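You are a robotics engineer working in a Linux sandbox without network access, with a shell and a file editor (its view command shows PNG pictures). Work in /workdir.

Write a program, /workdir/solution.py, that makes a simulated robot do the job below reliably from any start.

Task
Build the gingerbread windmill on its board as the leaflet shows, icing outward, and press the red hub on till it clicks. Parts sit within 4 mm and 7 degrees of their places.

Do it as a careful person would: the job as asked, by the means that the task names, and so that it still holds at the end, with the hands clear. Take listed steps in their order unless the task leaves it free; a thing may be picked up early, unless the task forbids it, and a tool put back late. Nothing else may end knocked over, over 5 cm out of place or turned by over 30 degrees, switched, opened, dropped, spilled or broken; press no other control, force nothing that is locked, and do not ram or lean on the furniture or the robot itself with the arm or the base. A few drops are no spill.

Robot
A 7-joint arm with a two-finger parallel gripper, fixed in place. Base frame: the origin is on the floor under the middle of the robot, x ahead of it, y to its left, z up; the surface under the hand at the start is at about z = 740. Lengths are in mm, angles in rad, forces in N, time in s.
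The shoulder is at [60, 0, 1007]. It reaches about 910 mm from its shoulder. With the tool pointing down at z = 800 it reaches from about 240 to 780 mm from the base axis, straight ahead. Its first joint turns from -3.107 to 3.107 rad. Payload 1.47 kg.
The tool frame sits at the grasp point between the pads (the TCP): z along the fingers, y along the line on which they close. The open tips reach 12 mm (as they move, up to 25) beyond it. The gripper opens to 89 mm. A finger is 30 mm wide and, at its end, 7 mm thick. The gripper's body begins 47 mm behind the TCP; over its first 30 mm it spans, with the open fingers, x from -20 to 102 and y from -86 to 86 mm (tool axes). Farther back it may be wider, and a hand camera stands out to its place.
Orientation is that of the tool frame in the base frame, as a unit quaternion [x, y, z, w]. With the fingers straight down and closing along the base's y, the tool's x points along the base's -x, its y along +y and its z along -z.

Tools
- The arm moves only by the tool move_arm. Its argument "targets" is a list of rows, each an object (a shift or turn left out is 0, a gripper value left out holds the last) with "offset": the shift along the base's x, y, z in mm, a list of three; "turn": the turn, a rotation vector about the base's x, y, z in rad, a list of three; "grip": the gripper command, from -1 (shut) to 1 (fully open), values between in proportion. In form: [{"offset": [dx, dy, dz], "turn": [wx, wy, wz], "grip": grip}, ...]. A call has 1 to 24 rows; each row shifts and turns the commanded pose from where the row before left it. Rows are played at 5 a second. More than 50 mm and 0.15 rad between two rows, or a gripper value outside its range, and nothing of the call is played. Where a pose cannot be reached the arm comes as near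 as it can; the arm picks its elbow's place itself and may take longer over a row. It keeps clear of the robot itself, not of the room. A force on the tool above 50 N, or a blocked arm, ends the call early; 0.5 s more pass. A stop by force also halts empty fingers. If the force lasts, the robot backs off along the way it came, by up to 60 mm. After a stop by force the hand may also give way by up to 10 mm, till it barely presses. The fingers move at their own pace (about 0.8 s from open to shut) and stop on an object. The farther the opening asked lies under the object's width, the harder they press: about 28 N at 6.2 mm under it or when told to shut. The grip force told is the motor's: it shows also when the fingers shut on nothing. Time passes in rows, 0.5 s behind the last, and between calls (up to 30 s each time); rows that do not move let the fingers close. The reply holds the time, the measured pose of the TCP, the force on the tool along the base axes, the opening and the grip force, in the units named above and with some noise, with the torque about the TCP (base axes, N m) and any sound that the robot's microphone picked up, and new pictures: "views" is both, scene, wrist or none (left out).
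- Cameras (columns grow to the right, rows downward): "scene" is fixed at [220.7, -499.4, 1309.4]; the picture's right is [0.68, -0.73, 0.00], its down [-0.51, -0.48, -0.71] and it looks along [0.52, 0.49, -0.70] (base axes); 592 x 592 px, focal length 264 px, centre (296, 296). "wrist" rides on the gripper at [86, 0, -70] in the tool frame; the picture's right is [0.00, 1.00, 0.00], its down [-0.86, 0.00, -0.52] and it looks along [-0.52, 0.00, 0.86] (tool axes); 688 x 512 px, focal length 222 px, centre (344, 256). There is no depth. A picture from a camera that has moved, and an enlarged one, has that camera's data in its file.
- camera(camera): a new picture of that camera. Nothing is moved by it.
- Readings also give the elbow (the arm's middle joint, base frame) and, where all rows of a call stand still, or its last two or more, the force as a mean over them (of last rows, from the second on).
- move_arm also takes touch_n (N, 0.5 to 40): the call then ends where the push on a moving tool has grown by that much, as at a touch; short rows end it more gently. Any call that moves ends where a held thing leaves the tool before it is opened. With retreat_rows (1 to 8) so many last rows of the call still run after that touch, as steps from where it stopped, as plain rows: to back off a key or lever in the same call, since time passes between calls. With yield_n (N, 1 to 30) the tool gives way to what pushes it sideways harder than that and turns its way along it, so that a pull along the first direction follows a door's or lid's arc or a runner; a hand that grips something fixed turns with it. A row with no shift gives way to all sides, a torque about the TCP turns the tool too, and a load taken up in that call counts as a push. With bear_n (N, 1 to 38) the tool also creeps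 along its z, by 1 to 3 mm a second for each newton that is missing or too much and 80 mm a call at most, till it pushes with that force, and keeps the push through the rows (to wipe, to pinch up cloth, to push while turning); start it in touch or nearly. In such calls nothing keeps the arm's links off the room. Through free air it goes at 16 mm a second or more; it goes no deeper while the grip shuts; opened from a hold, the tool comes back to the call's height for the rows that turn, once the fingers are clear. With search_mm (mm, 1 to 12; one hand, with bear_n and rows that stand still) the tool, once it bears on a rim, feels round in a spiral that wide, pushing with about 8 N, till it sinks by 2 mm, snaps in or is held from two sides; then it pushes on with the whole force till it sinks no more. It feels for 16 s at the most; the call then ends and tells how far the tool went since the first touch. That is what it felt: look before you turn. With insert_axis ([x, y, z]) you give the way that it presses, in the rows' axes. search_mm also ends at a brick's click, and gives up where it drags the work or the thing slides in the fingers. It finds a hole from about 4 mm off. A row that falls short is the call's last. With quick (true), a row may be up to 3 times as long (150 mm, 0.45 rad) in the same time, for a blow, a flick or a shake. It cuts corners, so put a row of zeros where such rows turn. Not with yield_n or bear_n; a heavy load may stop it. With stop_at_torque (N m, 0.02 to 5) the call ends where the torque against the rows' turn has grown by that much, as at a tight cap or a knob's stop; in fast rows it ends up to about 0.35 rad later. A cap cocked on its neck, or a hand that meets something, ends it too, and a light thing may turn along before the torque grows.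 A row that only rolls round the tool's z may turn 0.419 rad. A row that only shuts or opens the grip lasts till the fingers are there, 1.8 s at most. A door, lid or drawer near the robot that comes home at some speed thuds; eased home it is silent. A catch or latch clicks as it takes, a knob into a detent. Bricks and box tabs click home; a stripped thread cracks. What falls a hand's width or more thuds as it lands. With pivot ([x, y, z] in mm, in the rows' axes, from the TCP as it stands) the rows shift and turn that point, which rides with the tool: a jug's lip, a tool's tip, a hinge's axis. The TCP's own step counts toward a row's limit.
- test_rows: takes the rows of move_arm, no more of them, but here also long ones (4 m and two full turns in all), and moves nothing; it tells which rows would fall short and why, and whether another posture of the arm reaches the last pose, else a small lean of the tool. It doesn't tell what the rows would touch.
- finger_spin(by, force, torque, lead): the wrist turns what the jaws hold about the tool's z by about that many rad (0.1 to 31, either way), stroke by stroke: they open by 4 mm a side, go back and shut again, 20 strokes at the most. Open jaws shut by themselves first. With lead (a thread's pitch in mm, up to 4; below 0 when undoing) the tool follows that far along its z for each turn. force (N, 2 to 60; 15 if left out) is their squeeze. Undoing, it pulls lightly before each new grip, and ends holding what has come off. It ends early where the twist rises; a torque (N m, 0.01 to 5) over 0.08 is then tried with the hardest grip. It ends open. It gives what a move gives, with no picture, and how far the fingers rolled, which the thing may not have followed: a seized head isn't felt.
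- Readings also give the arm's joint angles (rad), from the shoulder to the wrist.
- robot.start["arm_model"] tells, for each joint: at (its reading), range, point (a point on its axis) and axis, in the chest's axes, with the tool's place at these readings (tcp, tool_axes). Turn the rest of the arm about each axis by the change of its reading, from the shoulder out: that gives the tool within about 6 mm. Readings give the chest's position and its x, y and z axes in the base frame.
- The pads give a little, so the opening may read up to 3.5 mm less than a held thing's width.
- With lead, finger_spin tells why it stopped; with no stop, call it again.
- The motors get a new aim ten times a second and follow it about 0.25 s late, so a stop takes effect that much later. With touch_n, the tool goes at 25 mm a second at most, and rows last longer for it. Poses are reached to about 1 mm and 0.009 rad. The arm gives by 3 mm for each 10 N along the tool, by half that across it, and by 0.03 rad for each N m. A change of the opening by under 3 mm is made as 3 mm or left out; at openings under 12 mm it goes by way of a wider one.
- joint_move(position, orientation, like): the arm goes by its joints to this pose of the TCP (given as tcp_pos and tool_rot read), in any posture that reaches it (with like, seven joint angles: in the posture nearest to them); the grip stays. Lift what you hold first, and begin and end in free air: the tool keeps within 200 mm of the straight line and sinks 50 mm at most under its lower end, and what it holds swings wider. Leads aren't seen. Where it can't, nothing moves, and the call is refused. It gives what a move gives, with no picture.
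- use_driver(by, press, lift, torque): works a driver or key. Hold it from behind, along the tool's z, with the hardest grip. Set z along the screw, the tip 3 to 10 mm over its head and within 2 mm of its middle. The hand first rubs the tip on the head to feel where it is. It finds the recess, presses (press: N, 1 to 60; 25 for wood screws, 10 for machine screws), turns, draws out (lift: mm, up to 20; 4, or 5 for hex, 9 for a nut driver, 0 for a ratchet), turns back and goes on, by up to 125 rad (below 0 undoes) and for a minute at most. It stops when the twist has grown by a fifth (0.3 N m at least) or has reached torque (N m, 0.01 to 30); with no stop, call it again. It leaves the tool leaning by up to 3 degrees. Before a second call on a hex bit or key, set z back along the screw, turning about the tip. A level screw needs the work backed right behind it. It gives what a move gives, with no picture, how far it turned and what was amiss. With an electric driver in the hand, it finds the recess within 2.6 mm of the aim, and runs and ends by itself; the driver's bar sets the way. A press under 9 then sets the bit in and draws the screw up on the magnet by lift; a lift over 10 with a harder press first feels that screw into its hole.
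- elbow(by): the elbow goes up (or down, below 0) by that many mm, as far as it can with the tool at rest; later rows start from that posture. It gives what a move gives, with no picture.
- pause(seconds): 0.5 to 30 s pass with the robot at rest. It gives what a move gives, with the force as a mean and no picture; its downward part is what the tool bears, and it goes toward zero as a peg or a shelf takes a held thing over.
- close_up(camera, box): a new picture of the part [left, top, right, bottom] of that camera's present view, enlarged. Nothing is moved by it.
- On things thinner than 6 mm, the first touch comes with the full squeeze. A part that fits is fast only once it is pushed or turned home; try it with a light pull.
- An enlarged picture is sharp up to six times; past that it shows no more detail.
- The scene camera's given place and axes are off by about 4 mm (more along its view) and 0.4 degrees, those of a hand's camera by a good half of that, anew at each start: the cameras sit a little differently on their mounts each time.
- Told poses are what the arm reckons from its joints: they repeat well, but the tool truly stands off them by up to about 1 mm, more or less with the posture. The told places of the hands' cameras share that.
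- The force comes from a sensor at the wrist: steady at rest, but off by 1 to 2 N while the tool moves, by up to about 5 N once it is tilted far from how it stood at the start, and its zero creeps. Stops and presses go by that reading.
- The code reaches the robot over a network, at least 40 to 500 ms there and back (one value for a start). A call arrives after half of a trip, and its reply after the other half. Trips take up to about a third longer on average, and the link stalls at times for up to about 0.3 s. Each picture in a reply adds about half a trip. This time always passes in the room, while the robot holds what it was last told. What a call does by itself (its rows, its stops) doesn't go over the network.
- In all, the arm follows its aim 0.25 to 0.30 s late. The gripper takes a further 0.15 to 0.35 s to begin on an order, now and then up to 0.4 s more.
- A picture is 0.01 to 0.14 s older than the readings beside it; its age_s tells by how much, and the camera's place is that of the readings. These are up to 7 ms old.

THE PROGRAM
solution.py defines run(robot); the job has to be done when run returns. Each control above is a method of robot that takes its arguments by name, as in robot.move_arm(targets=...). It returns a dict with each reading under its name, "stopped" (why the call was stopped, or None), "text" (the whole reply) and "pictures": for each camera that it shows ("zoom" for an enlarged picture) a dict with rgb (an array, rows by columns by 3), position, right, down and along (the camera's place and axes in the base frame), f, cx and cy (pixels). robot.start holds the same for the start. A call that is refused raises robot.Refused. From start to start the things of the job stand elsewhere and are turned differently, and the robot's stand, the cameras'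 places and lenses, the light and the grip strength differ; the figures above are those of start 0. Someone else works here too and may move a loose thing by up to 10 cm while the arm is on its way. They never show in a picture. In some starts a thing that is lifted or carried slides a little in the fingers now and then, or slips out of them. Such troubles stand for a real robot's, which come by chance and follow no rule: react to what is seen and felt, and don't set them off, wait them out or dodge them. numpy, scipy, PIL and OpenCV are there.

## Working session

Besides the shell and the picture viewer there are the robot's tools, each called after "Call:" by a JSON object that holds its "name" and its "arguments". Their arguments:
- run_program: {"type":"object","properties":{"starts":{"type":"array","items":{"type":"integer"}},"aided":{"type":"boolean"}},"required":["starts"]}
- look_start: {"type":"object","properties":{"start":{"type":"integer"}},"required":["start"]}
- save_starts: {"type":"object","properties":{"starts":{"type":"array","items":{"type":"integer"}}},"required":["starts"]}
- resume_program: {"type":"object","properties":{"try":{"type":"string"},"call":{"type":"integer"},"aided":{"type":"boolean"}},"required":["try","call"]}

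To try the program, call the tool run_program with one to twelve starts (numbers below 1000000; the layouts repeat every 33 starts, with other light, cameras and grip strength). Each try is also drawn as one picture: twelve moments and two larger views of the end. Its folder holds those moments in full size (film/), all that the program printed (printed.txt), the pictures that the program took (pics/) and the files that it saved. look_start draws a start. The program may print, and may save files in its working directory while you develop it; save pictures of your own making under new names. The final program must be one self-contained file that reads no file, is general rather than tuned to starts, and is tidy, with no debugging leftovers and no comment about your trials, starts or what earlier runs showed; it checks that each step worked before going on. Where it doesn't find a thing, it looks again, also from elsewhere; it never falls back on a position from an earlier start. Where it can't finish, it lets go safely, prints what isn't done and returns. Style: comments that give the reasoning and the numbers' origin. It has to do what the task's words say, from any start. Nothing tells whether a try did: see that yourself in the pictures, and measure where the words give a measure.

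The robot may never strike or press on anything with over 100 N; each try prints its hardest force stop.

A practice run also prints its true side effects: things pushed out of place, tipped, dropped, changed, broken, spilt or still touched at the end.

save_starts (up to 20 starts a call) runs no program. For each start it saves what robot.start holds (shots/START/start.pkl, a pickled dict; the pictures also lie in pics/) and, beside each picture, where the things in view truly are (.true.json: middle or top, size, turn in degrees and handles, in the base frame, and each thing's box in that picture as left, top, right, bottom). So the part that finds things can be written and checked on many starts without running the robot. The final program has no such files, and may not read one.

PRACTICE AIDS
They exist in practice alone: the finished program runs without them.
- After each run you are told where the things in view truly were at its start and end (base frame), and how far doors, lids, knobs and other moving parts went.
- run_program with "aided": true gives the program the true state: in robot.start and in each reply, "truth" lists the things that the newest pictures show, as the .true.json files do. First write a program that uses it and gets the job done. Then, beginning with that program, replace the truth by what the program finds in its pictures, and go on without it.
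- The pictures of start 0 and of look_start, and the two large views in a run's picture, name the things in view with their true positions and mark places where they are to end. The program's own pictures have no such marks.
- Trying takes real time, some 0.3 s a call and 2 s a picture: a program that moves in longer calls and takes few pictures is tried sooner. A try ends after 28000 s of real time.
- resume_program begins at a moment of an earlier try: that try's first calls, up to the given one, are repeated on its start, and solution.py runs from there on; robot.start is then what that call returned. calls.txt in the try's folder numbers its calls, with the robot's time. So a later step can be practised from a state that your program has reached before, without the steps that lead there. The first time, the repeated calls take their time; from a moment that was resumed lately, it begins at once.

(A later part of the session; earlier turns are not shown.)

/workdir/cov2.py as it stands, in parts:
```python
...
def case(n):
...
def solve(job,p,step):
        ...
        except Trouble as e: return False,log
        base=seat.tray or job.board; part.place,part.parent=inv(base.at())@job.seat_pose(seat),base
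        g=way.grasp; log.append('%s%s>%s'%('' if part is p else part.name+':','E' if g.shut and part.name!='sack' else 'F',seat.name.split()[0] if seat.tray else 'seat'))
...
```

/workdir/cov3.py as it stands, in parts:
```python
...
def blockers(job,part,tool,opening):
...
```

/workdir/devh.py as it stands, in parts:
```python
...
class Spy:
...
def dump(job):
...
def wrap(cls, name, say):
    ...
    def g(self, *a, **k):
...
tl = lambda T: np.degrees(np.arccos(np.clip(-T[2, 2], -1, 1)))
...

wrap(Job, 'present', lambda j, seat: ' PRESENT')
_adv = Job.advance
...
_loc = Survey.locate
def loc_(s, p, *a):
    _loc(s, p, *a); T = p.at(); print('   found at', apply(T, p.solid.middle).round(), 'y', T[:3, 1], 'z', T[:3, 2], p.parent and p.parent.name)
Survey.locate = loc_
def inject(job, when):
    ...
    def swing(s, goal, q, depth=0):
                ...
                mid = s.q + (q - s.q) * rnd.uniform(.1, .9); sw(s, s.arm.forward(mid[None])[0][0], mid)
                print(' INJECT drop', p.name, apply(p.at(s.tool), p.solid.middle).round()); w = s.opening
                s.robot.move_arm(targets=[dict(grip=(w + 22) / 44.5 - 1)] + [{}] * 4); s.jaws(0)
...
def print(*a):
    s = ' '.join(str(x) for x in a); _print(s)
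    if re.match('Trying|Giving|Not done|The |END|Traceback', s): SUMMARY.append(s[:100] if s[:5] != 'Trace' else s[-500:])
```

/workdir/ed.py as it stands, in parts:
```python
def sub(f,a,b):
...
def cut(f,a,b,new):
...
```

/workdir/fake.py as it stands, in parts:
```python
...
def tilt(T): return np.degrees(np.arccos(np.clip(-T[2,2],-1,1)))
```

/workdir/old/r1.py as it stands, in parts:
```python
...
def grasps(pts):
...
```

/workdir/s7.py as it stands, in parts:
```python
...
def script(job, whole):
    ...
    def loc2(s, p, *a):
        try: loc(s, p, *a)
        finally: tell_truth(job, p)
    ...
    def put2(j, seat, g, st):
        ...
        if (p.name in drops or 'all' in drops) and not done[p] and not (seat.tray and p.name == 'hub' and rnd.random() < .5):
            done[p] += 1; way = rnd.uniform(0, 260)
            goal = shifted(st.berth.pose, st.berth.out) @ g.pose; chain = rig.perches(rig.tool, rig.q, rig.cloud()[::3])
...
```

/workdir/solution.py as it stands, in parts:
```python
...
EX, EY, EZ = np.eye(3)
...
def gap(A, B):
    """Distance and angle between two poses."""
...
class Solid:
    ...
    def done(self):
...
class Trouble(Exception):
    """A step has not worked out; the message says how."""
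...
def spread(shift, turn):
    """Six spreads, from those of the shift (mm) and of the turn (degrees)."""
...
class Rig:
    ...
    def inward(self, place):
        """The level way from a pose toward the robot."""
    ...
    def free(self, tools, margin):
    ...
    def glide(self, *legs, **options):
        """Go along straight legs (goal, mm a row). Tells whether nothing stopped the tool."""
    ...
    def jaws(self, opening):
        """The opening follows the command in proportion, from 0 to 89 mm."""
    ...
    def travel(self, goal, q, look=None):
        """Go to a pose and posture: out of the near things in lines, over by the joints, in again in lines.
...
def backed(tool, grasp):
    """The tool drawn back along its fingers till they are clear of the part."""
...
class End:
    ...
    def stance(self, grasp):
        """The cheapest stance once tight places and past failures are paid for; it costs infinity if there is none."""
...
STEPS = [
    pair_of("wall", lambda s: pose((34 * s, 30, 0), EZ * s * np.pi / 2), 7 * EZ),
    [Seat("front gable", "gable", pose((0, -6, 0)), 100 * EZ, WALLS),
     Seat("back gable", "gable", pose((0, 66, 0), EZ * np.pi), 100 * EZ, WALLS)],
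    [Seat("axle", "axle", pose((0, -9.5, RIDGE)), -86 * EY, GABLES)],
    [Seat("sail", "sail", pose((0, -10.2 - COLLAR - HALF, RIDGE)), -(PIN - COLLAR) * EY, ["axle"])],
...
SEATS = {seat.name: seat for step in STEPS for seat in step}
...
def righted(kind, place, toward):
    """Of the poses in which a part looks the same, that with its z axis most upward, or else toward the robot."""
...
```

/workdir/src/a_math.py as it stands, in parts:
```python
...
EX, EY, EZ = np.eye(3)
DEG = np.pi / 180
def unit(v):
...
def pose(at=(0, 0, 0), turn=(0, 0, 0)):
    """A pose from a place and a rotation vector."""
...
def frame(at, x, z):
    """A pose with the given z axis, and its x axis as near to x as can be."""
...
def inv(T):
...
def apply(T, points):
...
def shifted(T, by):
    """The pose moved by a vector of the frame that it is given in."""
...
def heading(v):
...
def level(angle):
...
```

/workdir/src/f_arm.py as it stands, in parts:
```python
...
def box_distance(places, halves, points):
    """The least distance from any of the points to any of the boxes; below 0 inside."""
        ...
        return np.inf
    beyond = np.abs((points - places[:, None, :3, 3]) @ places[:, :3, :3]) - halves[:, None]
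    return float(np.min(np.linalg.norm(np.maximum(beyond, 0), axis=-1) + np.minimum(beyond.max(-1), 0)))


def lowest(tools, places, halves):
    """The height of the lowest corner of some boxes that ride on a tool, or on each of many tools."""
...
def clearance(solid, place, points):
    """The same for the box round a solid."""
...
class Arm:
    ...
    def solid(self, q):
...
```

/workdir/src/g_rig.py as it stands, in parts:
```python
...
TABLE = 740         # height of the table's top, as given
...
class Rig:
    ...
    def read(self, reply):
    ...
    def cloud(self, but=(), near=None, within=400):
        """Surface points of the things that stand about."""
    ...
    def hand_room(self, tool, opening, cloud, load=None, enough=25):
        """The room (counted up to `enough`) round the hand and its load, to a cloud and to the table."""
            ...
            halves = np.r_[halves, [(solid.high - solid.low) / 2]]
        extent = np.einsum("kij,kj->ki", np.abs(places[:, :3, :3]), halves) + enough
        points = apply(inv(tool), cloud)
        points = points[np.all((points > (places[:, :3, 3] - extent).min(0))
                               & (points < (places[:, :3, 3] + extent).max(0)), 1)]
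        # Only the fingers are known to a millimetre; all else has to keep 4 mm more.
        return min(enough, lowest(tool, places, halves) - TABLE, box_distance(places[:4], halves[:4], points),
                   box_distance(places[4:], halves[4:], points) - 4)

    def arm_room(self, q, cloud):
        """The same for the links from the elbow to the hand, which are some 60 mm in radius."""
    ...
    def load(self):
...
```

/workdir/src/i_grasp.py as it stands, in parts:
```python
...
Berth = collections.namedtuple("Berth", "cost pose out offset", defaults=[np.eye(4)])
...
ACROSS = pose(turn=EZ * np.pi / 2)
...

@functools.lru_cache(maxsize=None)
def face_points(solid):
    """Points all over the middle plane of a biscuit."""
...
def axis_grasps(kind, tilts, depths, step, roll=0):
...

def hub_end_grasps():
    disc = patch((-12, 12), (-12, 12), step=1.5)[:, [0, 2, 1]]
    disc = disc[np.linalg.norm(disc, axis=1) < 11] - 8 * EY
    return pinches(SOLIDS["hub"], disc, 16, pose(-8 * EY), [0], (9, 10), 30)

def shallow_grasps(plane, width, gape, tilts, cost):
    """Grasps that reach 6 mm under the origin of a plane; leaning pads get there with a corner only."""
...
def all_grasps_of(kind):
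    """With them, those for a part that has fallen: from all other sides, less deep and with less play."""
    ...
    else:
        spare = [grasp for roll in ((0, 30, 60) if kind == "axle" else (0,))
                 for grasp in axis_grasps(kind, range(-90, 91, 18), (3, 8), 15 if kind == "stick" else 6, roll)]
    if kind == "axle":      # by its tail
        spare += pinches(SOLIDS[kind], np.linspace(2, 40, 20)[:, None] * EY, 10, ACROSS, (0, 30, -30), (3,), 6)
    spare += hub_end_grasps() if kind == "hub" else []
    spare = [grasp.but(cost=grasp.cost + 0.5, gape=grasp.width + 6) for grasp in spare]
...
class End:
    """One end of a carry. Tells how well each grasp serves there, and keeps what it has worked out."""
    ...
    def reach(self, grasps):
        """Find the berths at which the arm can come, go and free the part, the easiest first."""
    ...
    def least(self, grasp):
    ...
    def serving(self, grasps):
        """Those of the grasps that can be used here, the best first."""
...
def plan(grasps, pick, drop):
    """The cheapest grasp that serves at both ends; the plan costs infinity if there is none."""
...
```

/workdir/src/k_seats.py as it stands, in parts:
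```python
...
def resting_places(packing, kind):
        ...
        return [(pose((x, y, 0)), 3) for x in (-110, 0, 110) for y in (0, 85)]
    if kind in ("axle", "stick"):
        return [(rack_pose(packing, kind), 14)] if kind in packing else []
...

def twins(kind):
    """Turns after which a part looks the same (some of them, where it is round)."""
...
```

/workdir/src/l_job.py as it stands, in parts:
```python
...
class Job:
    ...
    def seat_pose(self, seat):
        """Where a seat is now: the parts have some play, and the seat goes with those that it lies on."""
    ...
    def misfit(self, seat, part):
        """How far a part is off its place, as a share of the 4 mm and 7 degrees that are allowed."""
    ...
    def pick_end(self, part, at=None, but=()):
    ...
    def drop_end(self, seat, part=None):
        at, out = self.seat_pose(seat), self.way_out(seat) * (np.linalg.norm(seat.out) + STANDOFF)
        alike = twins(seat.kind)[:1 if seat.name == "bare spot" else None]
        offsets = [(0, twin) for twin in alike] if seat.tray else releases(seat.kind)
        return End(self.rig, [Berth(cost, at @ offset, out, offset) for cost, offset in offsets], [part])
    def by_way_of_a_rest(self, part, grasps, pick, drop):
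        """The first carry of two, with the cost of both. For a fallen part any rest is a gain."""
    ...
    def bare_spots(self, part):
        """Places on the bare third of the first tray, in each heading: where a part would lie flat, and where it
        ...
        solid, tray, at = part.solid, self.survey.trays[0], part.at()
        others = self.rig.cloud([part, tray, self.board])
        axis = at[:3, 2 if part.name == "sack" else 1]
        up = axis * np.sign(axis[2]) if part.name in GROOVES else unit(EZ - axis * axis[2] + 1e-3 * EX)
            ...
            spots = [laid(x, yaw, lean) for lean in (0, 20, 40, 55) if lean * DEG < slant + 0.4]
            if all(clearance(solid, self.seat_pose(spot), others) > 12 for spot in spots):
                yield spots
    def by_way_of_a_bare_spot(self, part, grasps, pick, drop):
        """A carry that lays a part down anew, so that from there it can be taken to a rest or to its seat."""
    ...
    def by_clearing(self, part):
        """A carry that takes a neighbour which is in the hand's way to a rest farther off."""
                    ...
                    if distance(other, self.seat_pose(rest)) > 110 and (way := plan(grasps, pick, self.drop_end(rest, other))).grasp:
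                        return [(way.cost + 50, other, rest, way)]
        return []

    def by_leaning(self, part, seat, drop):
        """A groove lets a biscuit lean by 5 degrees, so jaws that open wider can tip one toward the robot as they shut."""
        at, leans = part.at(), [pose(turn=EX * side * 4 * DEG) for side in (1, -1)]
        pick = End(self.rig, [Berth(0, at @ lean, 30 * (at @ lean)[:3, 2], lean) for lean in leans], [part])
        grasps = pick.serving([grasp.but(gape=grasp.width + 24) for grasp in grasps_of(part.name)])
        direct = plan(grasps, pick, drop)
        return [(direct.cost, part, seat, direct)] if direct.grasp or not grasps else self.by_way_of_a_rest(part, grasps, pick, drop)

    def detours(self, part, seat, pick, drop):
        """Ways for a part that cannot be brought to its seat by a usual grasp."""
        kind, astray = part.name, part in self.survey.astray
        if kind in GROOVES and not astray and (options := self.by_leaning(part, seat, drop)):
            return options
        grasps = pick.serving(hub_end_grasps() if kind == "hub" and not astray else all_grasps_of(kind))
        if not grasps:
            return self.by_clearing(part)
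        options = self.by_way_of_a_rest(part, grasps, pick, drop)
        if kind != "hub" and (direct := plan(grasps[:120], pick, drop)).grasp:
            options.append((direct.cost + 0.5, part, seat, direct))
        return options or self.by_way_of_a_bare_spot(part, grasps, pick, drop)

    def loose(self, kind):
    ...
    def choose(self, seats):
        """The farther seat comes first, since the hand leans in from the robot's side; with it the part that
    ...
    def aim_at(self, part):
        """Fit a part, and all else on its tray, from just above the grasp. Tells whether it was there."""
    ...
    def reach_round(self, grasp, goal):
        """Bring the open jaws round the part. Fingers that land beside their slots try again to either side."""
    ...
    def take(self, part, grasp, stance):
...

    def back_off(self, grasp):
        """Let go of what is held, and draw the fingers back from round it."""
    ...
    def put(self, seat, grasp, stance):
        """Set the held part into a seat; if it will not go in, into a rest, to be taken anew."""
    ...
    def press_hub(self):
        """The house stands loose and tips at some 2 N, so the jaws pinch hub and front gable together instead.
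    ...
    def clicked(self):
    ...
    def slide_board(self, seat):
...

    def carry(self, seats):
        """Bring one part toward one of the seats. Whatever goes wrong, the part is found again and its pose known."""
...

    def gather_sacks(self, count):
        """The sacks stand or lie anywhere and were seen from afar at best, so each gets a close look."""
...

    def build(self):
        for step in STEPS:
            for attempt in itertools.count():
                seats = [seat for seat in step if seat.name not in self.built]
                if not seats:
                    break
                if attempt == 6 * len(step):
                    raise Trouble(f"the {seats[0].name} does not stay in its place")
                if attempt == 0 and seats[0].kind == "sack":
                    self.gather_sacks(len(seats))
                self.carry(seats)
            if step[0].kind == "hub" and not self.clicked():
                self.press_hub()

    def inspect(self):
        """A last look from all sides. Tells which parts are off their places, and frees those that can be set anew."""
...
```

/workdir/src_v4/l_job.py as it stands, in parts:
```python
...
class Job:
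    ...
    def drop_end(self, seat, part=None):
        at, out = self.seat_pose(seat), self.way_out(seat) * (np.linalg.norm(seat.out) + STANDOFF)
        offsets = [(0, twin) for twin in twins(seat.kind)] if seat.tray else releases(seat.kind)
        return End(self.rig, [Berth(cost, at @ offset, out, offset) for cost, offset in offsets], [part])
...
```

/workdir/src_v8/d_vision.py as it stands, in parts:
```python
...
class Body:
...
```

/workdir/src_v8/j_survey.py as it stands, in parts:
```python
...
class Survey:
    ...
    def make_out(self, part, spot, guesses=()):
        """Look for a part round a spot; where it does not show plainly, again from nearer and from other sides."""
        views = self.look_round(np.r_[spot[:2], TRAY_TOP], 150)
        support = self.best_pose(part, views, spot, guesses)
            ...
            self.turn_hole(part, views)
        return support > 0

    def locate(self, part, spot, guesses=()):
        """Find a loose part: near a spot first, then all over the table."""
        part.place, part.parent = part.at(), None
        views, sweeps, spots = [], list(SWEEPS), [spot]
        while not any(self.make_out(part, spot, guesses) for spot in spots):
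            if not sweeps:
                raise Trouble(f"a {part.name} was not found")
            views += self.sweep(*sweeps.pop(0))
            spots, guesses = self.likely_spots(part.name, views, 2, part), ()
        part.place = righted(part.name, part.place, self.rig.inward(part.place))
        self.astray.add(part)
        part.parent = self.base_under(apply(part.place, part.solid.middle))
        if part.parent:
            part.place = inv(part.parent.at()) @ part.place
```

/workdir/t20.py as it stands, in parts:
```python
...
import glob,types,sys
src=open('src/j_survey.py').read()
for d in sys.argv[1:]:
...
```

```bash
cd /workdir && export OMP_NUM_THREADS=1; (python3 cov1.py 1 170 /tmp/c1.pkl > /tmp/c1.txt &  python3 -m cProfile -s cumtime cov2.py 14,17,12 | head -32 | cut -c1-150; python3 cov1.py 2 130 /tmp/c2.pkl > /tmp/c2.txt; wait); python3 -c "
import pickle
pickle.dump(pickle.load(open('/tmp/c1.pkl','rb'))+pickle.load(open('/tmp/c2.pkl','rb')),open('drops.pkl','wb'))"; sed -n 101,106p src/f_arm.py
```

```text
14 OK   sack board r 305 z 768 ny 0.69 F>bare F>rest F>seat 89s
17 OK   roof tray r 724 z 766 ny 1.00 E>rest F>seat 30s
12 OK   hub - r 438 z 752 ny 0.00 F>rest F>seat 30s
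         33604590 function calls (33587707 primitive calls) in 149.568 seconds

   Ordered by: cumulative time

   ncalls  tottime  percall  cumtime  percall filename:lineno(function)
    424/1    0.017    0.000  149.659  149.659 {built-in method builtins.exec}
        1    0.000    0.000  149.659  149.659 cov2.py:1(<module>)
        3    0.021    0.007  148.980   49.660 cov2.py:9(solve)
        7    0.001    0.000  148.957   21.280 l_job.py:163(choose)
       65    0.072    0.001  132.339    2.036 i_grasp.py:222(plan)
     9841    0.396    0.000  106.415    0.011 i_grasp.py:192(stance)
    18117    0.418    0.000  104.949    0.006 i_grasp.py:211(room)
    27221    6.059    0.000   95.759    0.004 g_rig.py:81(hand_room)
    58094   19.446    0.000   80.018    0.001 f_arm.py:43(box_distance)
  1051497   63.001    0.000   63.001    0.000 {method 'reduce' of 'numpy.ufunc' objects}
        4    0.002    0.000   44.550   11.138 l_job.py:147(detours)
     2131    0.693    0.000   40.782    0.019 i_grasp.py:168(reach)
   175041    0.142    0.000   40.314    0.000 {method 'max' of 'numpy.ndarray' objects}
   175041    0.079    0.000   40.172    0.000 _methods.py:41(_amax)
     4944    8.696    0.002   36.453    0.007 f_arm.py:104(follow)
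     1177    0.193    0.000   29.725    0.025 f_arm.py:136(postures)
        4    0.012    0.003   25.430    6.358 l_job.py:67(by_way_of_a_rest)
   156516    4.253    0.000   20.707    0.000 _linalg.py:2623(norm)
        5    0.003    0.001   14.964    2.993 i_grasp.py:206(serving)
287838/287834    0.152    0.000   13.968    0.000 {built-in method builtins.sorted}
      662    0.005    0.000   13.610    0.021 i_grasp.py:209(<genexpr>)
    88225   11.032    0.000   12.412    0.000 f_arm.py:79(forward)
   519945    0.767    0.000    7.245    0.000 fromnumeric.py:89(_wrapreduction_any_all)
   396766    0.336    0.000    7.104    0.000 fromnumeric.py:2589(all)
            solid.lathe([(0, -35), (55, -35), (55, length + 35), (0, length + 35)], frame(a, (1, 2, 3), b - a), "hand", 8)
        return solid.done()

    def follow(self, goals, q, rounds=30):
        """Postures near q that reach the goals, and which of them do (damped least squares)."""
        q, busy = np.clip(q, self.low, self.high), np.arange(len(q))
```

```bash
cd /workdir && export OMP_NUM_THREADS=1; python3 - <<'E'
from ed import *
cut('f_arm.py','    beyond = np.abs((points','def lowest','''    back = places[:, :3, :3].transpose(0, 2, 1)
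    beyond = np.abs(back @ points.T - back @ places[:, :3, 3:]) - halves[..., None]
    deepest = beyond.max(1).min()
    return float(deepest if deepest < 0 else np.sqrt(np.sum(np.maximum(beyond, 0) ** 2, 1).min()))


''')
cut('g_rig.py','        extent = np.einsum','        # Only the fingers','''        extent = np.einsum("kij,kj->ki", np.abs(places[:, :3, :3]), halves) + enough
        low, high, back = places[:, :3, 3] - extent, places[:, :3, 3] + extent, inv(tool)
        points = back[:3, :3] @ cloud.T + back[:3, 3:]

        def room(boxes):
            near = np.all((points > low[boxes].min(0)[:, None]) & (points < high[boxes].max(0)[:, None]), 0)
            return box_distance(places[boxes], halves[boxes], points[:, near].T)

''')
cut('g_rig.py','        return min(enough, lowest(','    def arm_room','''        return min(enough, lowest(tool, places, halves) - TABLE, room(slice(4)), room(slice(4, 10)) - 4, room(slice(10, None)) - 4)

''')
E
sed -n 81,100p src/g_rig.py; python3 -m cProfile -s tottime cov2.py 0 12 1 | head -32 | cut -c1-150
```

```text
    def hand_room(self, tool, opening, cloud, load=None, enough=25):
        """The room (counted up to `enough`) round the hand and its load, to a cloud and to the table."""
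        places, halves = hand_boxes(round(opening))
        if load is not None:
            solid, place = load
            places = np.r_[places, [place @ pose(solid.middle)]]
            halves = np.r_[halves, [(solid.high - solid.low) / 2]]
        extent = np.einsum("kij,kj->ki", np.abs(places[:, :3, :3]), halves) + enough
        low, high, back = places[:, :3, 3] - extent, places[:, :3, 3] + extent, inv(tool)
        points = back[:3, :3] @ cloud.T + back[:3, 3:]

        def room(boxes):
            near = np.all((points > low[boxes].min(0)[:, None]) & (points < high[boxes].max(0)[:, None]), 0)
            return box_distance(places[boxes], halves[boxes], points[:, near].T)

        # Only the fingers are known to a millimetre; all else has to keep 4 mm more.
        return min(enough, lowest(tool, places, halves) - TABLE, room(slice(4)), room(slice(4, 10)) - 4, room(slice(10, None)) - 4)

    def arm_room(self, q, cloud):
        """The same for the links from the elbow to the hand, which are some 60 mm in radius."""
0 OK   stick tray r 479 z 760 ny 0.00 F>seat 1s
1 OK   fence tray r 499 z 758 ny 0.96 fence:F>seat E>bare E>rest F>seat 3s
2 OK   point tray r 478 z 758 ny 0.99 E>seat 4s
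3 OK   wall - r 743 z 756 ny 0.97 wall:F>seat E>bare E>rest F>seat 11s
4 OK   gable tray r 637 z 786 ny 0.92 F>seat 3s
5 OK   axle tray r 483 z 771 ny 0.26 F>seat 2s
6 FAIL hub tray r 417 z 764 ny 0.00  6s
7 OK   gable tray r 597 z 768 ny 1.00 E>bare E>rest F>seat 8s
8 OK   stick tray r 581 z 764 ny 0.04 F>seat 1s
9 OK   stick board r 358 z 912 ny 0.00 F>seat 8s
10 OK   roof - r 558 z 777 ny 0.00 F>seat 0s
11 OK   sail tray r 603 z 804 ny 0.81 F>seat 1s
         32337102 function calls (32317861 primitive calls) in 48.532 seconds

   Ordered by: internal time

   ncalls  tottime  percall  cumtime  percall filename:lineno(function)
    80367    9.145    0.000   10.299    0.000 f_arm.py:81(forward)
     5036    7.090    0.001   30.520    0.006 f_arm.py:106(follow)
  1247815    2.367    0.000    2.367    0.000 {method 'reduce' of 'numpy.ufunc' objects}
   117169    2.049    0.000    4.072    0.000 numeric.py:2373(isclose)
   266679    1.681    0.000    2.383    0.000 a_math.py:25(pose)
    88620    1.649    0.000    3.471    0.000 g_rig.py:92(room)
    83917    1.639    0.000    4.386    0.000 numeric.py:1556(cross)
    29540    1.410    0.000    5.780    0.000 g_rig.py:81(hand_room)
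   100010    1.175    0.000    1.752    0.000 f_arm.py:43(box_distance)
   118356    1.165    0.000    1.593    0.000 _index_tricks_impl.py:344(__getitem__)
   698007    1.133    0.000    1.558    0.000 _twodim_base_impl.py:176(eye)
   504474    0.947    0.000    1.490    0.000 numeric.py:1420(normalize_axis_tuple)
    79134    0.908    0.000    1.688    0.000 _linalg.py:382(solve)
   251781    0.677    0.000    2.456    0.000 numeric.py:1482(moveaxis)
   557319    0.669    0.000    1.931    0.000 fromnumeric.py:89(_wrapreduction_any_all)
```

```bash
cd /workdir && export OMP_NUM_THREADS=1; cat > cov.sh <<'E'
export OMP_NUM_THREADS=1
(timeout 560 python3 cov2.py $1 $2 2 > /tmp/k0.txt 2>&1 &  timeout 560 python3 cov2.py $(($1+1)) $2 2 > /tmp/k1.txt 2>&1; wait)
cat /tmp/k0.txt /tmp/k1.txt | sort -n > /tmp/k.txt
awk '{n[$3]++; if($2=="OK")o[$3]++} END{for(k in n)printf "%s %d/%d; ", k,o[k]+0,n[k]; print ""}' /tmp/k.txt; grep -v " OK " /tmp/k.txt
E
bash cov.sh 0 200
```

```text
gable 19/22; fence 17/18; sack 11/15; axle 16/20; hub 7/12; wall 21/21; roof 19/23; sail 16/16; stick 10/10; fork 25/25; point 17/18; 
6 FAIL hub tray r 417 z 764 ny 0.00  5s
18 FAIL sack - r 411 z 754 ny 0.70 sack:F>seat 10s
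21 FAIL axle - r 415 z 751 ny 0.04  2s
27 FAIL roof tray r 643 z 762 ny 0.96  4s
36 FAIL roof tray r 749 z 762 ny 0.97 roof:F>seat 9s
63 FAIL hub tray r 506 z 764 ny 0.00  5s
64 FAIL point tray r 587 z 751 ny 1.00  1s
65 FAIL axle - r 483 z 750 ny 0.06  2s
76 FAIL fence board r 614 z 757 ny 1.00  1s
104 FAIL gable - r 767 z 755 ny 0.98  2s
115 FAIL hub tray r 639 z 765 ny 0.14  6s
122 FAIL sack - r 289 z 754 ny 0.61  3s
127 FAIL sack - r 307 z 754 ny 0.44  3s
132 FAIL axle - r 370 z 751 ny 0.06  2s
147 FAIL hub tray r 606 z 764 ny 0.00  4s
151 FAIL roof tray r 464 z 761 ny 0.97 roof:F>seat 12s
152 FAIL gable - r 793 z 756 ny 0.98  2s
156 FAIL sack - r 304 z 754 ny 0.53  3s
165 FAIL roof tray r 460 z 766 ny 1.00  4s
167 FAIL hub tray r 473 z 764 ny 0.01  4s
171 FAIL axle tray r 537 z 759 ny 0.06 hub:F>rest 10s
191 FAIL gable - r 778 z 757 ny 0.99 gable:F>seat 1s
```

```bash
cd /workdir && export OMP_NUM_THREADS=1; python3 cov3.py 6,63,115,147,18,122,21,65,171,27,36,151,165,64,104,152 d
```

```text
6 hub z axis [0.04 0.1  0.99]
    edge 0 reach 0 serve 0 []
    firm 620 reach 539 serve 0 [('fence', 12), ('free', 4), ('tray', 4)]
63 hub z axis [-0.18  0.09  0.98]
    edge 0 reach 0 serve 0 []
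    firm 620 reach 533 serve 0 [('fence', 18), ('tray', 2)]
115 hub z axis [-0.19  0.17  0.97]
    edge 0 reach 0 serve 0 []
    firm 620 reach 529 serve 0 [('fence', 18), ('tray', 2)]
147 hub z axis [-0.09  0.09  0.99]
    edge 0 reach 0 serve 0 []
    firm 620 reach 532 serve 0 [('fence', 16), ('tray', 4)]
18 sack z axis [ 0.11 -0.96 -0.24]
    edge 770 reach 172 serve 55 [('gable', 9), ('roof', 7), ('wall', 4)]
    firm 0 reach 0 serve 0 []
122 sack z axis [ 0.51 -0.82 -0.24]
    edge 770 reach 229 serve 160 [('free', 13), ('fence', 5), ('table', 2)]
    firm 0 reach 0 serve 0 []
21 axle z axis [ 0.19 -0.08  0.98]
    edge 0 reach 0 serve 0 []
    firm 982 reach 204 serve 0 [('board', 20)]
65 axle z axis [ 0.01 -0.55  0.84]
    edge 0 reach 0 serve 0 []
    firm 982 reach 10 serve 0 [('table', 10)]
171 axle z axis [ 0.42 -0.24  0.87]
    edge 0 reach 0 serve 0 []
    firm 982 reach 268 serve 0 [('stick', 20)]
27 roof z axis [-0.61 -0.74  0.28]
    edge 180 reach 80 serve 0 [('tray', 20)]
    firm 1282 reach 0 serve 0 []
36 roof z axis [-0.62 -0.74  0.26]
    edge 180 reach 42 serve 0 [('tray', 20)]
    firm 1282 reach 0 serve 0 []
151 roof z axis [ 0.96 -0.06  0.26]
    edge 180 reach 80 serve 0 [('fence', 14), ('point', 6)]
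    firm 1282 reach 0 serve 0 []
165 roof z axis [-0.98 -0.16 -0.07]
    edge 180 reach 80 serve 0 [('fence', 16), ('point', 4)]
    firm 1282 reach 0 serve 0 []
64 point z axis [ 0.68 -0.73 -0.  ]
    edge 88 reach 31 serve 0 [('tray', 8), ('fence', 7), ('sail', 3)]
    firm 934 reach 0 serve 0 []
104 gable z axis [ 0.32  0.94 -0.14]
    edge 156 reach 20 serve 9 [('free', 11), ('roof', 9)]
    firm 1366 reach 0 serve 0 []
152 gable z axis [ 0.98 -0.1  -0.15]
    edge 156 reach 26 serve 10 [('roof', 11), ('free', 9)]
    firm 1366 reach 0 serve 0 []
```

View /workdir/m2.png

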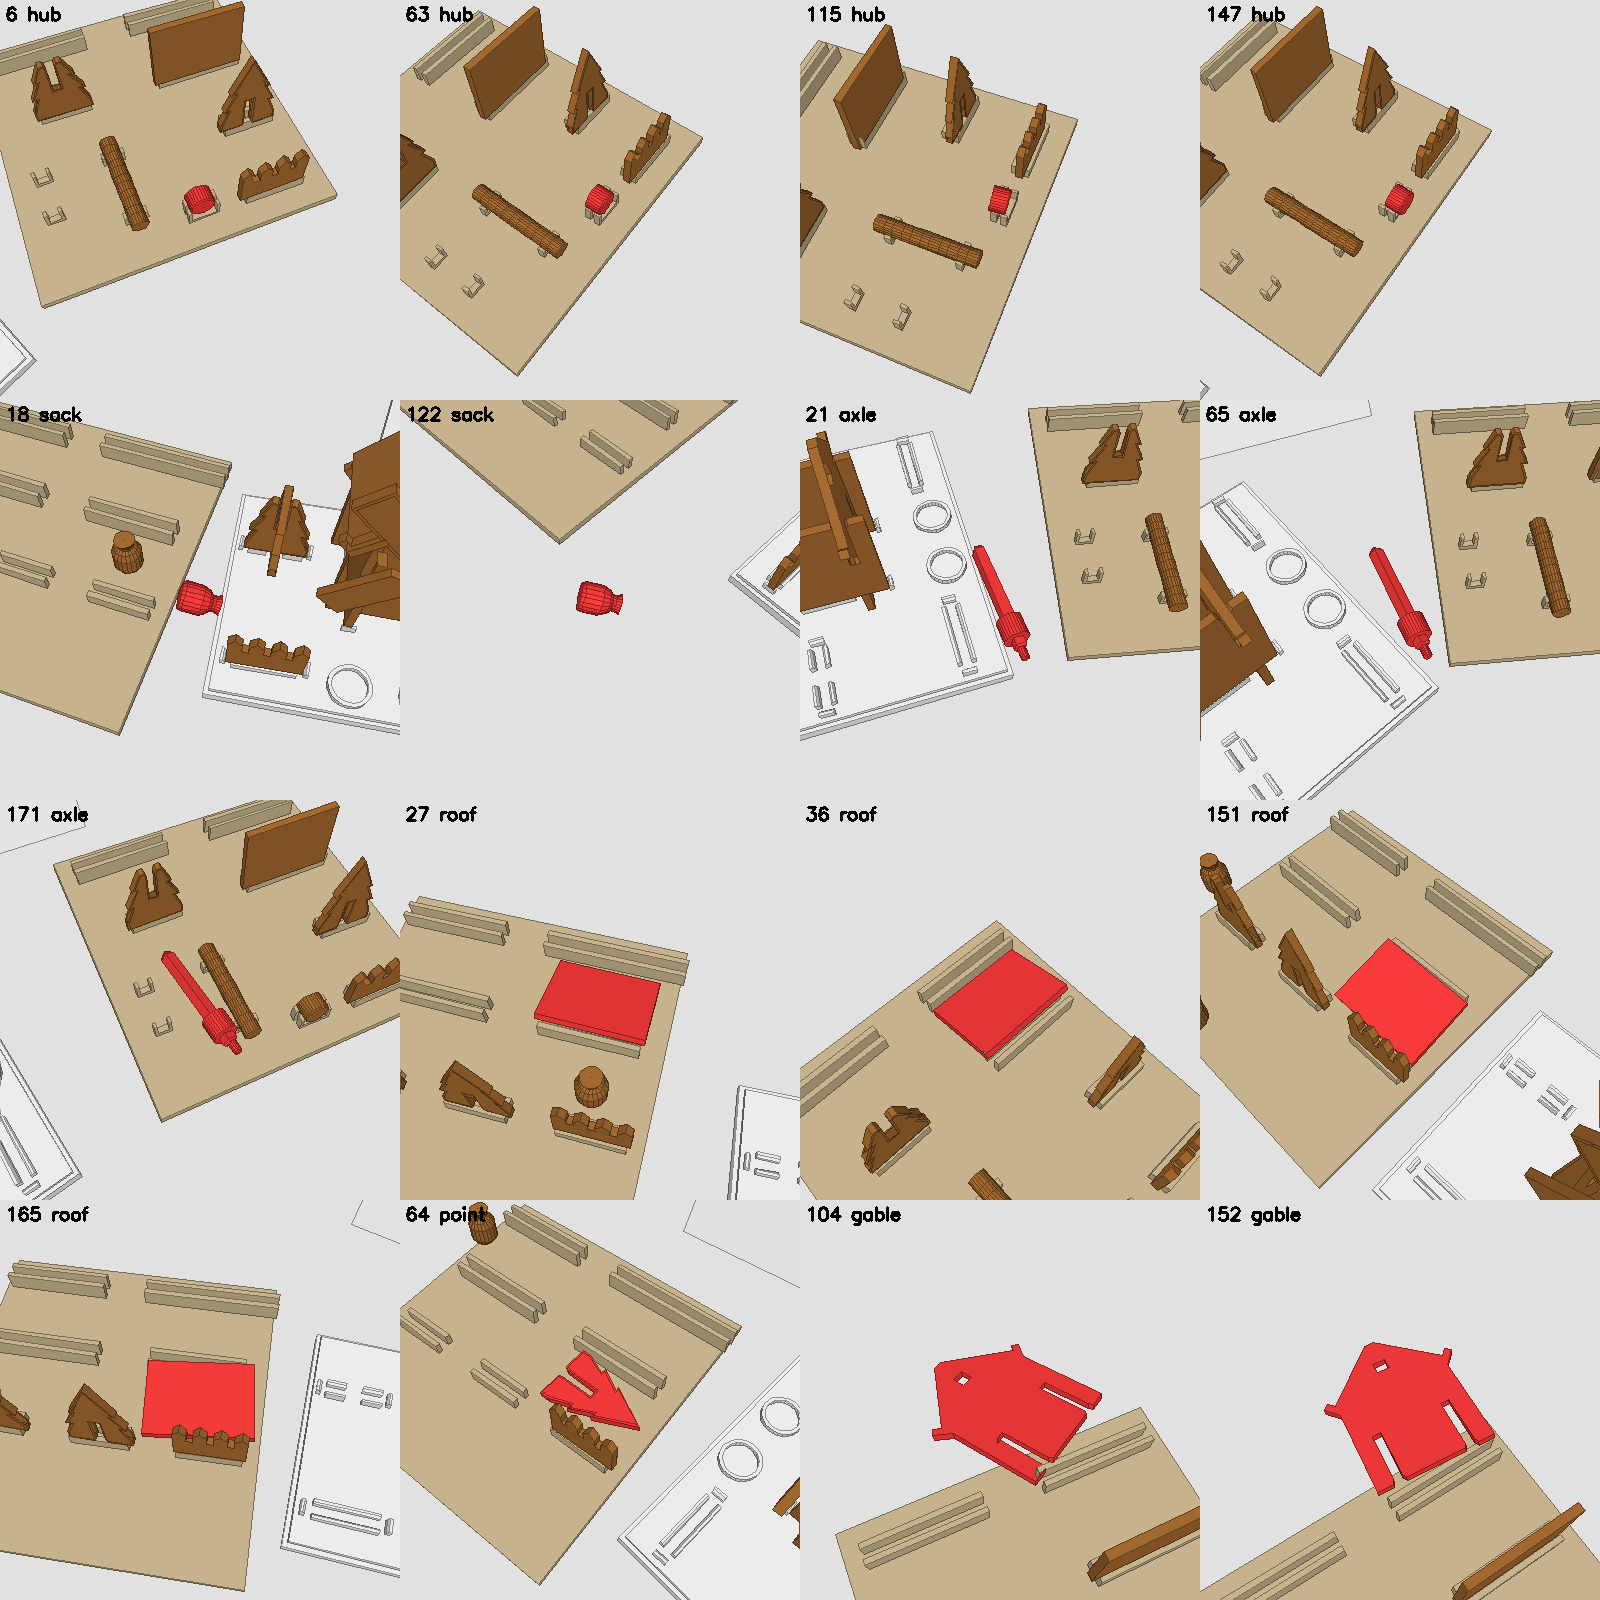

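```bash
cd /workdir && export OMP_NUM_THREADS=1; python3 - <<'E'
from ed import *
sub('i_grasp.py','def hub_end_grasps():','def hub_end_grasps(tilts, depths):')
sub('i_grasp.py','pose(-8 * EY), [0], (9, 10), 30)','pose(-8 * EY), tilts, depths, 30)')
sub('i_grasp.py','''spare += hub_end_grasps() if''','''spare += hub_end_grasps((0, 10, -10), (6, 7.5, 9)) if''')
sub('l_job.py','hub_end_grasps() if','hub_end_grasps([0], (9, 10)) if')
sub('i_grasp.py','''((0, 30, 60) if kind == "axle" else (0,))
                 for grasp in axis_grasps(kind, range(-90, 91, 18), (3, 8), 15 if kind == "stick" else 6, roll)]''','''(range(0, 90, 15) if kind == "axle" else (0,))
                 for grasp in axis_grasps(kind, range(-90, 91, 18), (2.5, 7), 15 if kind == "stick" else 6, roll)]''')
sub('l_job.py','''        alike = twins(seat.kind)[:1 if seat.name == "bare spot" else None]
        offsets = [(0, twin) for twin in alike] if''','''        offsets = [(0, twin) for twin in twins(seat.kind)] if''')
cut('k_seats.py','''    if kind in ("axle", "stick"):''','def twins','''    places, solid = [(rack_pose(packing, kind), 14)] if kind in ("axle", "stick") and kind in packing else [], SOLIDS[kind]
    for groove, way in itertools.product(sorted(set(packing) & set(GROOVES)), (0, np.pi)):
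        spot, (half, height) = pose((*packing[groove], 0), EZ * way), GROOVES[groove]
        if kind == "hub" or (kind == "stick" and half > 40 and not way):    # they lie on the edges of the two rails
            above = height + np.sqrt(solid.high[0] ** 2 - SLOT ** 2)
            places.append((spot @ pose(EZ * above, EZ * np.pi / 2) @ pose(-solid.middle), 3))
        elif kind in GROOVES and GROOVES[kind][0] < half + 8:
            places.append((spot @ pose(EZ * RESTING.get(kind, (0,))[0]), height))
            for side in (1, -1) if kind in ("wall", "roof") else ():        # these can also stand on an end
                places.append((spot @ pose(EZ * solid.high[0], EY * side * np.pi / 2) @ pose(-EZ * solid.middle[2]), height))
    return places


''')
E
cat > t34.py <<'E'
from cov3 import *
job,p,step=case(65); T=p.at(); print(T, apply(T,p.solid.cloud)[:,2].min())
for n in (104,152):
    job,p,step=case(n); pick=job.pick_end(p); G=pick.serving(all_grasps_of('gable')); print([(round(tilt(p.at()@g.pose)),g.width) for g in G]); k=0
    for spots in job.bare_spots(p):
        d=job.drop_end(spots[0],p); d.reach(G); k+=1
        if k%3==1: print(len(spots),[round(d.least(g),1) for g in G[:5]],len(d.serving(G)),[blockers(job,p,d.berths[0].pose@g.pose,g.gape) for g in G[:3]])
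    print(k)
E
python3 t34.py; python3 cov2.py 6,63,115,147,167,18,122,127,21,65,132,171,151,165,76,191
```

```text
[[  -0.09    1.      0.01  471.63]
 [  -0.84   -0.07   -0.55 -209.17]
 [  -0.54   -0.06    0.84  751.76]
 [   0.      0.      0.      1.  ]] 739.8358827842885
[(37, 59.5), (23, 59.5), (23, 59.5), (37, 59.5), (37, 16.75), (52, 16.75), (23, 16.75), (37, 16.75), (52, 16.75)]
0
[(37, 59.5), (22, 59.5), (37, 59.5), (37, 16.75), (37, 16.75), (22, 16.75), (22, 16.75), (22, 16.75), (37, 16.75), (37, 16.75)]
0
6 OK   hub tray r 417 z 764 ny 0.00 F>rest F>seat 4s
63 OK   hub tray r 506 z 764 ny 0.00 F>rest F>seat 4s
115 OK   hub tray r 639 z 765 ny 0.14 F>rest F>seat 7s
147 OK   hub tray r 606 z 764 ny 0.00 F>rest F>seat 6s
167 OK   hub tray r 473 z 764 ny 0.01 F>rest F>seat 3s
18 OK   sack - r 411 z 754 ny 0.70 sack:F>seat F>bare F>seat 13s
122 OK   sack - r 289 z 754 ny 0.61 F>bare F>rest F>seat 10s
127 OK   sack - r 307 z 754 ny 0.44 F>bare F>rest F>seat 9s
21 OK   axle - r 415 z 751 ny 0.04 F>seat 3s
65 FAIL axle - r 483 z 750 ny 0.06  2s
132 OK   axle - r 370 z 751 ny 0.06 F>rest F>seat 3s
171 OK   axle tray r 537 z 759 ny 0.06 stick:F>rest F>rest F>seat 7s
151 OK   roof tray r 464 z 761 ny 0.97 roof:F>seat fence:F>rest E>bare E>rest F>seat 30s
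165 OK   roof tray r 460 z 766 ny 1.00 fence:F>rest E>rest F>seat 11s
76 FAIL fence board r 614 z 757 ny 1.00  1s
191 FAIL gable - r 778 z 757 ny 0.99 gable:F>seat 2s
```

```bash
cd /workdir && export OMP_NUM_THREADS=1; grep -n "def shows" -A8 src/d_vision.py; python3 - <<'E'
from ed import *
sub('i_grasp.py','range(0, 90, 15) if kind == "axle"','range(-45, 46, 15) if kind == "axle"')
sub('l_job.py','''        others = self.rig.cloud([part, tray, self.board])
        axis''','''        others = cKDTree(self.rig.cloud([part, tray, self.board]))
        axis''')
sub('l_job.py','''all(clearance(solid, self.seat_pose(spot), others) > 12 for spot in spots)''','''all(others.query(apply(self.seat_pose(spot), solid.cloud))[0].min() > 8 for spot in spots)''')
sub('l_job.py','''                        return [(way.cost + 50, other, rest, way)]
        return []
''','''                        return [(way.cost + 50, other, rest, way)]
                break
        return []

    def by_shoving(self, part):
        """A push along the table after which the fingers have room round a flat biscuit. It has no seat."""
        at, edges = part.at(), [grasp for grasp in all_grasps_of(part.name) if grasp.shut]
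        others = cKDTree(self.rig.cloud([part], at[:3, 3], 300))
        core, body = apply(at, face_points(part.solid)), apply(at, part.solid.cloud)
        tight = min(others.query(core)[0].min(), HALF) - 1
        for length, angle in itertools.product((20, 40, 65), (0, 180, 90, 270, 45, 135, 225, 315)):
            way = level(heading(at[:3, 0]) + angle * DEG)
            if all(others.query(core + way * s, distance_upper_bound=5)[0].min() > tight for s in range(3, length + 3, 3)):
                end = End(self.rig, [Berth(0, at, way * (length + 3))], [part])
                tools = [tool for tool in shoves(part.solid, at[:3, :3].T @ way, at[2, 1])
                         if self.rig.hand_room(at @ tool.pose, 0, body) > 1]
                if (push := plan(tools, end, end)).grasp and self.pick_end(part, shifted(at, way * length)).serving(edges):
                    return [(push.cost + 70, part, None, push)]
        return []
''')
sub('l_job.py','''        if not grasps:
            return self.by_clearing(part)
        options = self.by_way_of_a_rest(part, grasps, pick, drop)
        if kind != "hub" and (direct := plan(grasps[:120], pick, drop)).grasp:
            options.append((direct.cost + 0.5, part, seat, direct))
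        return options or self.by_way_of_a_bare_spot(part, grasps, pick, drop)
''','''        options = self.by_way_of_a_rest(part, grasps, pick, drop) if grasps else []
        if kind != "hub" and (direct := plan(grasps[:120], pick, drop)).grasp:
            options.append((direct.cost + 0.5, part, seat, direct))
        if grasps and not options:
            options = self.by_way_of_a_bare_spot(part, grasps, pick, drop)
        return options or self.by_clearing(part) or (self.by_shoving(part) if kind in GROOVES and astray else [])
''')
sub('i_grasp.py','''@functools.lru_cache(maxsize=None)
def grasps_of''','''def shoves(solid, way, upward):
    """Poses of the shut jaws 3 mm behind a flat biscuit, to push it one way: by their flat side or their narrow one."""
    face, found = EY * np.sign(upward), []
    way = unit(way * (1, 0, 1))
    plane = frame(face_points(solid).mean(0) + face * HALF, way, face)
    along, across, _ = apply(inv(plane), solid.cloud).T
    for aside, (turn, half) in itertools.product((0, 15, -15), ((np.eye(4), 15), (ACROSS, 7))):
        if (strip := np.abs(across - aside) < 22 - half).any():
            behind = plane @ pose((along[strip].min() - half - 3, aside, 0)) @ turn
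            found += shallow_grasps(behind, 0, 0, range(-45, 46, 15), abs(aside) / 15 + half / 15)
    return sorted(found, key=lambda g: g.cost)


@functools.lru_cache(maxsize=None)
def grasps_of''')
s=open('cov2.py').read()
s=s.replace("        base=seat.tray or job.board;","        if seat is None:\n            log.append('SHOVE%.0f'%np.linalg.norm(way.pick.berth.out)); part.place,part.parent=shifted(part.at(),way.pick.berth.out-3*unit(way.pick.berth.out)),None; continue\n        base=seat.tray or job.board;")
open('cov2.py','w').write(s)
E
python3 cov2.py 65,76,191,104,152,27,36,64,156
```

```text
233:    def shows(self, body):
234-        """Whether the body is there. Piping, blurred, takes the right colour from up to 70 % of an iced face."""
235-        return self.support[body] > 0.45 and self.cover[body] > (0.25 if body.solid.decor.any() else 0.5)
236-
237-    def look(self, wide):
238-        self.probes, right, area = [], 0, 0
239-        for view in self.views:
240-            near, owner, stuffs = view.render(self.seen + [b for b in self.hiding(view) if b not in self.seen])
241-            shown = (owner >= 0) & (owner < len(self.seen))
65 OK   axle - r 483 z 750 ny 0.06 F>rest F>seat 3s
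76 OK   fence board r 614 z 757 ny 1.00 SHOVE43 E>bare E>seat 5s
191 FAIL gable - r 778 z 757 ny 0.99 gable:F>seat E>bare E>bare E>bare E>bare E>bare E>bare 6s
104 OK   gable - r 767 z 755 ny 0.98 E>bare E>rest F>seat 7s
152 OK   gable - r 793 z 756 ny 0.98 E>bare E>rest F>seat 4s
27 OK   roof tray r 643 z 762 ny 0.96 SHOVE43 E>bare E>seat 18s
36 OK   roof tray r 749 z 762 ny 0.97 roof:F>seat SHOVE68 E>seat 15s
64 FAIL point tray r 587 z 751 ny 1.00  2s
156 OK   sack - r 304 z 754 ny 0.53 F>bare F>seat 6s
```

```bash
cd /workdir && export OMP_NUM_THREADS=1; python3 - <<'E'
from ed import *
cut('l_job.py','    def carry(self','    def gather_sacks','''    def find_again(self, part, guesses):
        """Look for a part near the first of the poses that it may have, and see what it has done to the others."""
        self.survey.check_neighbours(part, self.survey.locate(part, apply(guesses[0], part.solid.middle), guesses))
        self.built = {name: part for name, part in self.built.items()
                      if part not in self.survey.astray or self.misfit(SEATS[name], part) < 1}

    def carry(self, seats):
        """Bring one part toward one of the seats. Whatever goes wrong, the part is found again and its pose known."""
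        rig = self.rig
        try:
            part, seat, way = self.choose(seats)
        except OutOfReach as trouble:
            return self.slide_board(*trouble.args)
        rested = part.at()
        try:
            if seat:
                self.take(part, way.grasp, way.pick)
                self.put(seat, way.grasp, way.drop)
            else:
                self.shove(part, way.grasp, way.pick)
                self.find_again(part, [part.at(), rested])
        except Trouble as trouble:
            if rig.held:
                raise
            print(f"Trying again: {trouble}")
            if not isinstance(trouble, (Dropped, Moved)):
                rig.failed.append(way.pick.berth.pose @ way.grasp.pose)
            if isinstance(trouble, NoWay):
                return
            if isinstance(trouble, Dropped):
                self.back_off(way.grasp)
            if isinstance(trouble, Moved):
                self.survey.follow_board()
            self.find_again(part, [part.at(), rested] + ([self.seat_pose(seat)] if seat else []))
        for seat in seats:
            if self.misfit(seat, part) < 1:
                self.built[seat.name] = part

''')
cut('l_job.py','    def build(self','    def inspect','''    def build(self):
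        """Always work on the first step of the leaflet that is not done."""
        tries = collections.Counter()
        while step := next((step for step in STEPS if any(seat.name not in self.built for seat in step)), None):
            seats, kind = [seat for seat in step if seat.name not in self.built], step[0].kind
            tries[kind] += 1
            if tries[kind] > 6 + 4 * len(step):
                raise Trouble(f"the {seats[0].name} does not stay in its place")
            if kind == "sack" and tries[kind] == 1:
                self.gather_sacks(len(seats))
            self.carry(seats)
            if "hub" in self.built and not self.clicked():
                self.press_hub()

''')
sub('l_job.py','''    def back_off(self, grasp):''','''    def shove(self, part, grasp, stance):
        """Push a flat part with the shut jaws; it slides at well under 1 N."""
        rig, start = self.rig, part.at()
        rig.jaws(0)
        rig.travel(backed(start @ grasp.pose, grasp), stance.q)
        if not self.aim_at(part):
            raise Trouble(f"the {part.name} is not as it was seen")
        goal = part.at() @ grasp.pose
        if self.reach_round(grasp, goal):
            rig.glide((shifted(goal, stance.berth.out), 3), touch_n=3)
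            part.place, part.parent = shifted(part.at(), (rig.tool - goal)[:3, 3] - 3 * unit(stance.berth.out)), None
            rig.glide((shifted(rig.tool, -2 * unit(stance.berth.out)), 2))
        rig.failed.append(goal)
        self.back_off(grasp)

    def back_off(self, grasp):''')
sub('j_survey.py','''        """Look for a part round a spot; where it does not show plainly, again from nearer and from other sides."""''','''        """Look for a part round a spot; where it does not show plainly, again from nearer and from other sides.
        Gives the pictures, if it is there."""''')
sub('j_survey.py','        return support > 0\n','        return views if support else None\n')
cut('j_survey.py','    def locate(',None,'''    def locate(self, part, spot, guesses=()):
        """Find a loose part: near a spot first, then all over the table. Gives the pictures that show it."""
        part.place, part.parent = part.at(), None
        overview, sweeps, spots = [], list(SWEEPS), [spot]
        while not (views := next(filter(None, (self.make_out(part, spot, guesses) for spot in spots)), None)):
            if not sweeps:
                raise Trouble(f"a {part.name} was not found")
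            overview += self.sweep(*sweeps.pop(0))
            spots, guesses = self.likely_spots(part.name, overview, 2, part), ()
        part.place = righted(part.name, part.place, self.rig.inward(part.place))
        self.astray.add(part)
        part.parent = self.base_under(apply(part.place, part.solid.middle))
        if part.parent:
            part.place = inv(part.parent.at()) @ part.place
        return views

    def check_neighbours(self, part, views):
        """A part that falls may shift others along their grooves, or fell them."""
        for other in self.parts:
            before = other.at()
            if other is not part and (other.parent or other in self.astray) and gap(before, part.at())[0] < 220:
                place, fit = other.place, self.rig.fit(views, [other], {other: spread(2, 2)})
                shift, turn = gap(before, other.at())
                other.place = place
                if fit.length[other] > 200 and (fit.support[other] < 0.4 or shift > 4 or turn > 8 * DEG):
                    self.locate(other, apply(before, other.solid.middle),
                                [before @ pose(EX * along) for along in (0, 10, -10, 20, -20, 32, -32)])
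''')
s=open('devh.py').read()
s=s.replace("    _loc(s, p, *a); T = p.at();","    r = _loc(s, p, *a); T = p.at();").replace("p.parent and p.parent.name)\nSurvey.locate","p.parent and p.parent.name); return r\nSurvey.locate")
s=s.replace("wrap(Job, 'present'","wrap(Job, 'shove', lambda j, part, g, s: ' SHOVE %s %s tilt %.0f' % (part.name, s.berth.out, tl(s.berth.pose @ g.pose)))\nwrap(Job, 'present'")
open('devh.py','w').write(s)
s=open('s7.py').read()
s=s.replace("        try: loc(s, p, *a)","        try: return loc(s, p, *a)")
s=s.replace("way = rnd.uniform(0, 260)","way = rnd.uniform(45, 230)")
s=s.replace("            print(' INJECT drop'","            T = rig.tool @ pose(EY * rnd.normal(0, 6), rnd.normal(0, .07, 3))\n            if rig.free([T], 3): rig.glide((T, 25))\n            print(' INJECT drop'")
open('s7.py','w').write(s)
s=open('sm.py').read().replace('Trying|Giving|','Trying|Giving|SHOVE|'); open('sm.py','w').write(s)
E
grep -n "def fit\|def __init__" -A3 src/d_vision.py | sed -n 1,60p | grep -A3 "views, seen" ; SEED=1 python3 mk2.py "0:wall,gable" "3:roof,fork,fence" && python3 -c "
import ast;ast.parse(open('solution.py').read())"
```

```text
215:    def __init__(self, views, seen, free, hiding, search=True, passes=3):
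216-        self.views, self.seen, self.free, self.hiding = views, seen, list(free), hiding
217-        self.sigma = np.maximum(np.concatenate([free[body] for body in self.free]), 1e-5)
218-        self.prior = [body.place for body in self.free]
```

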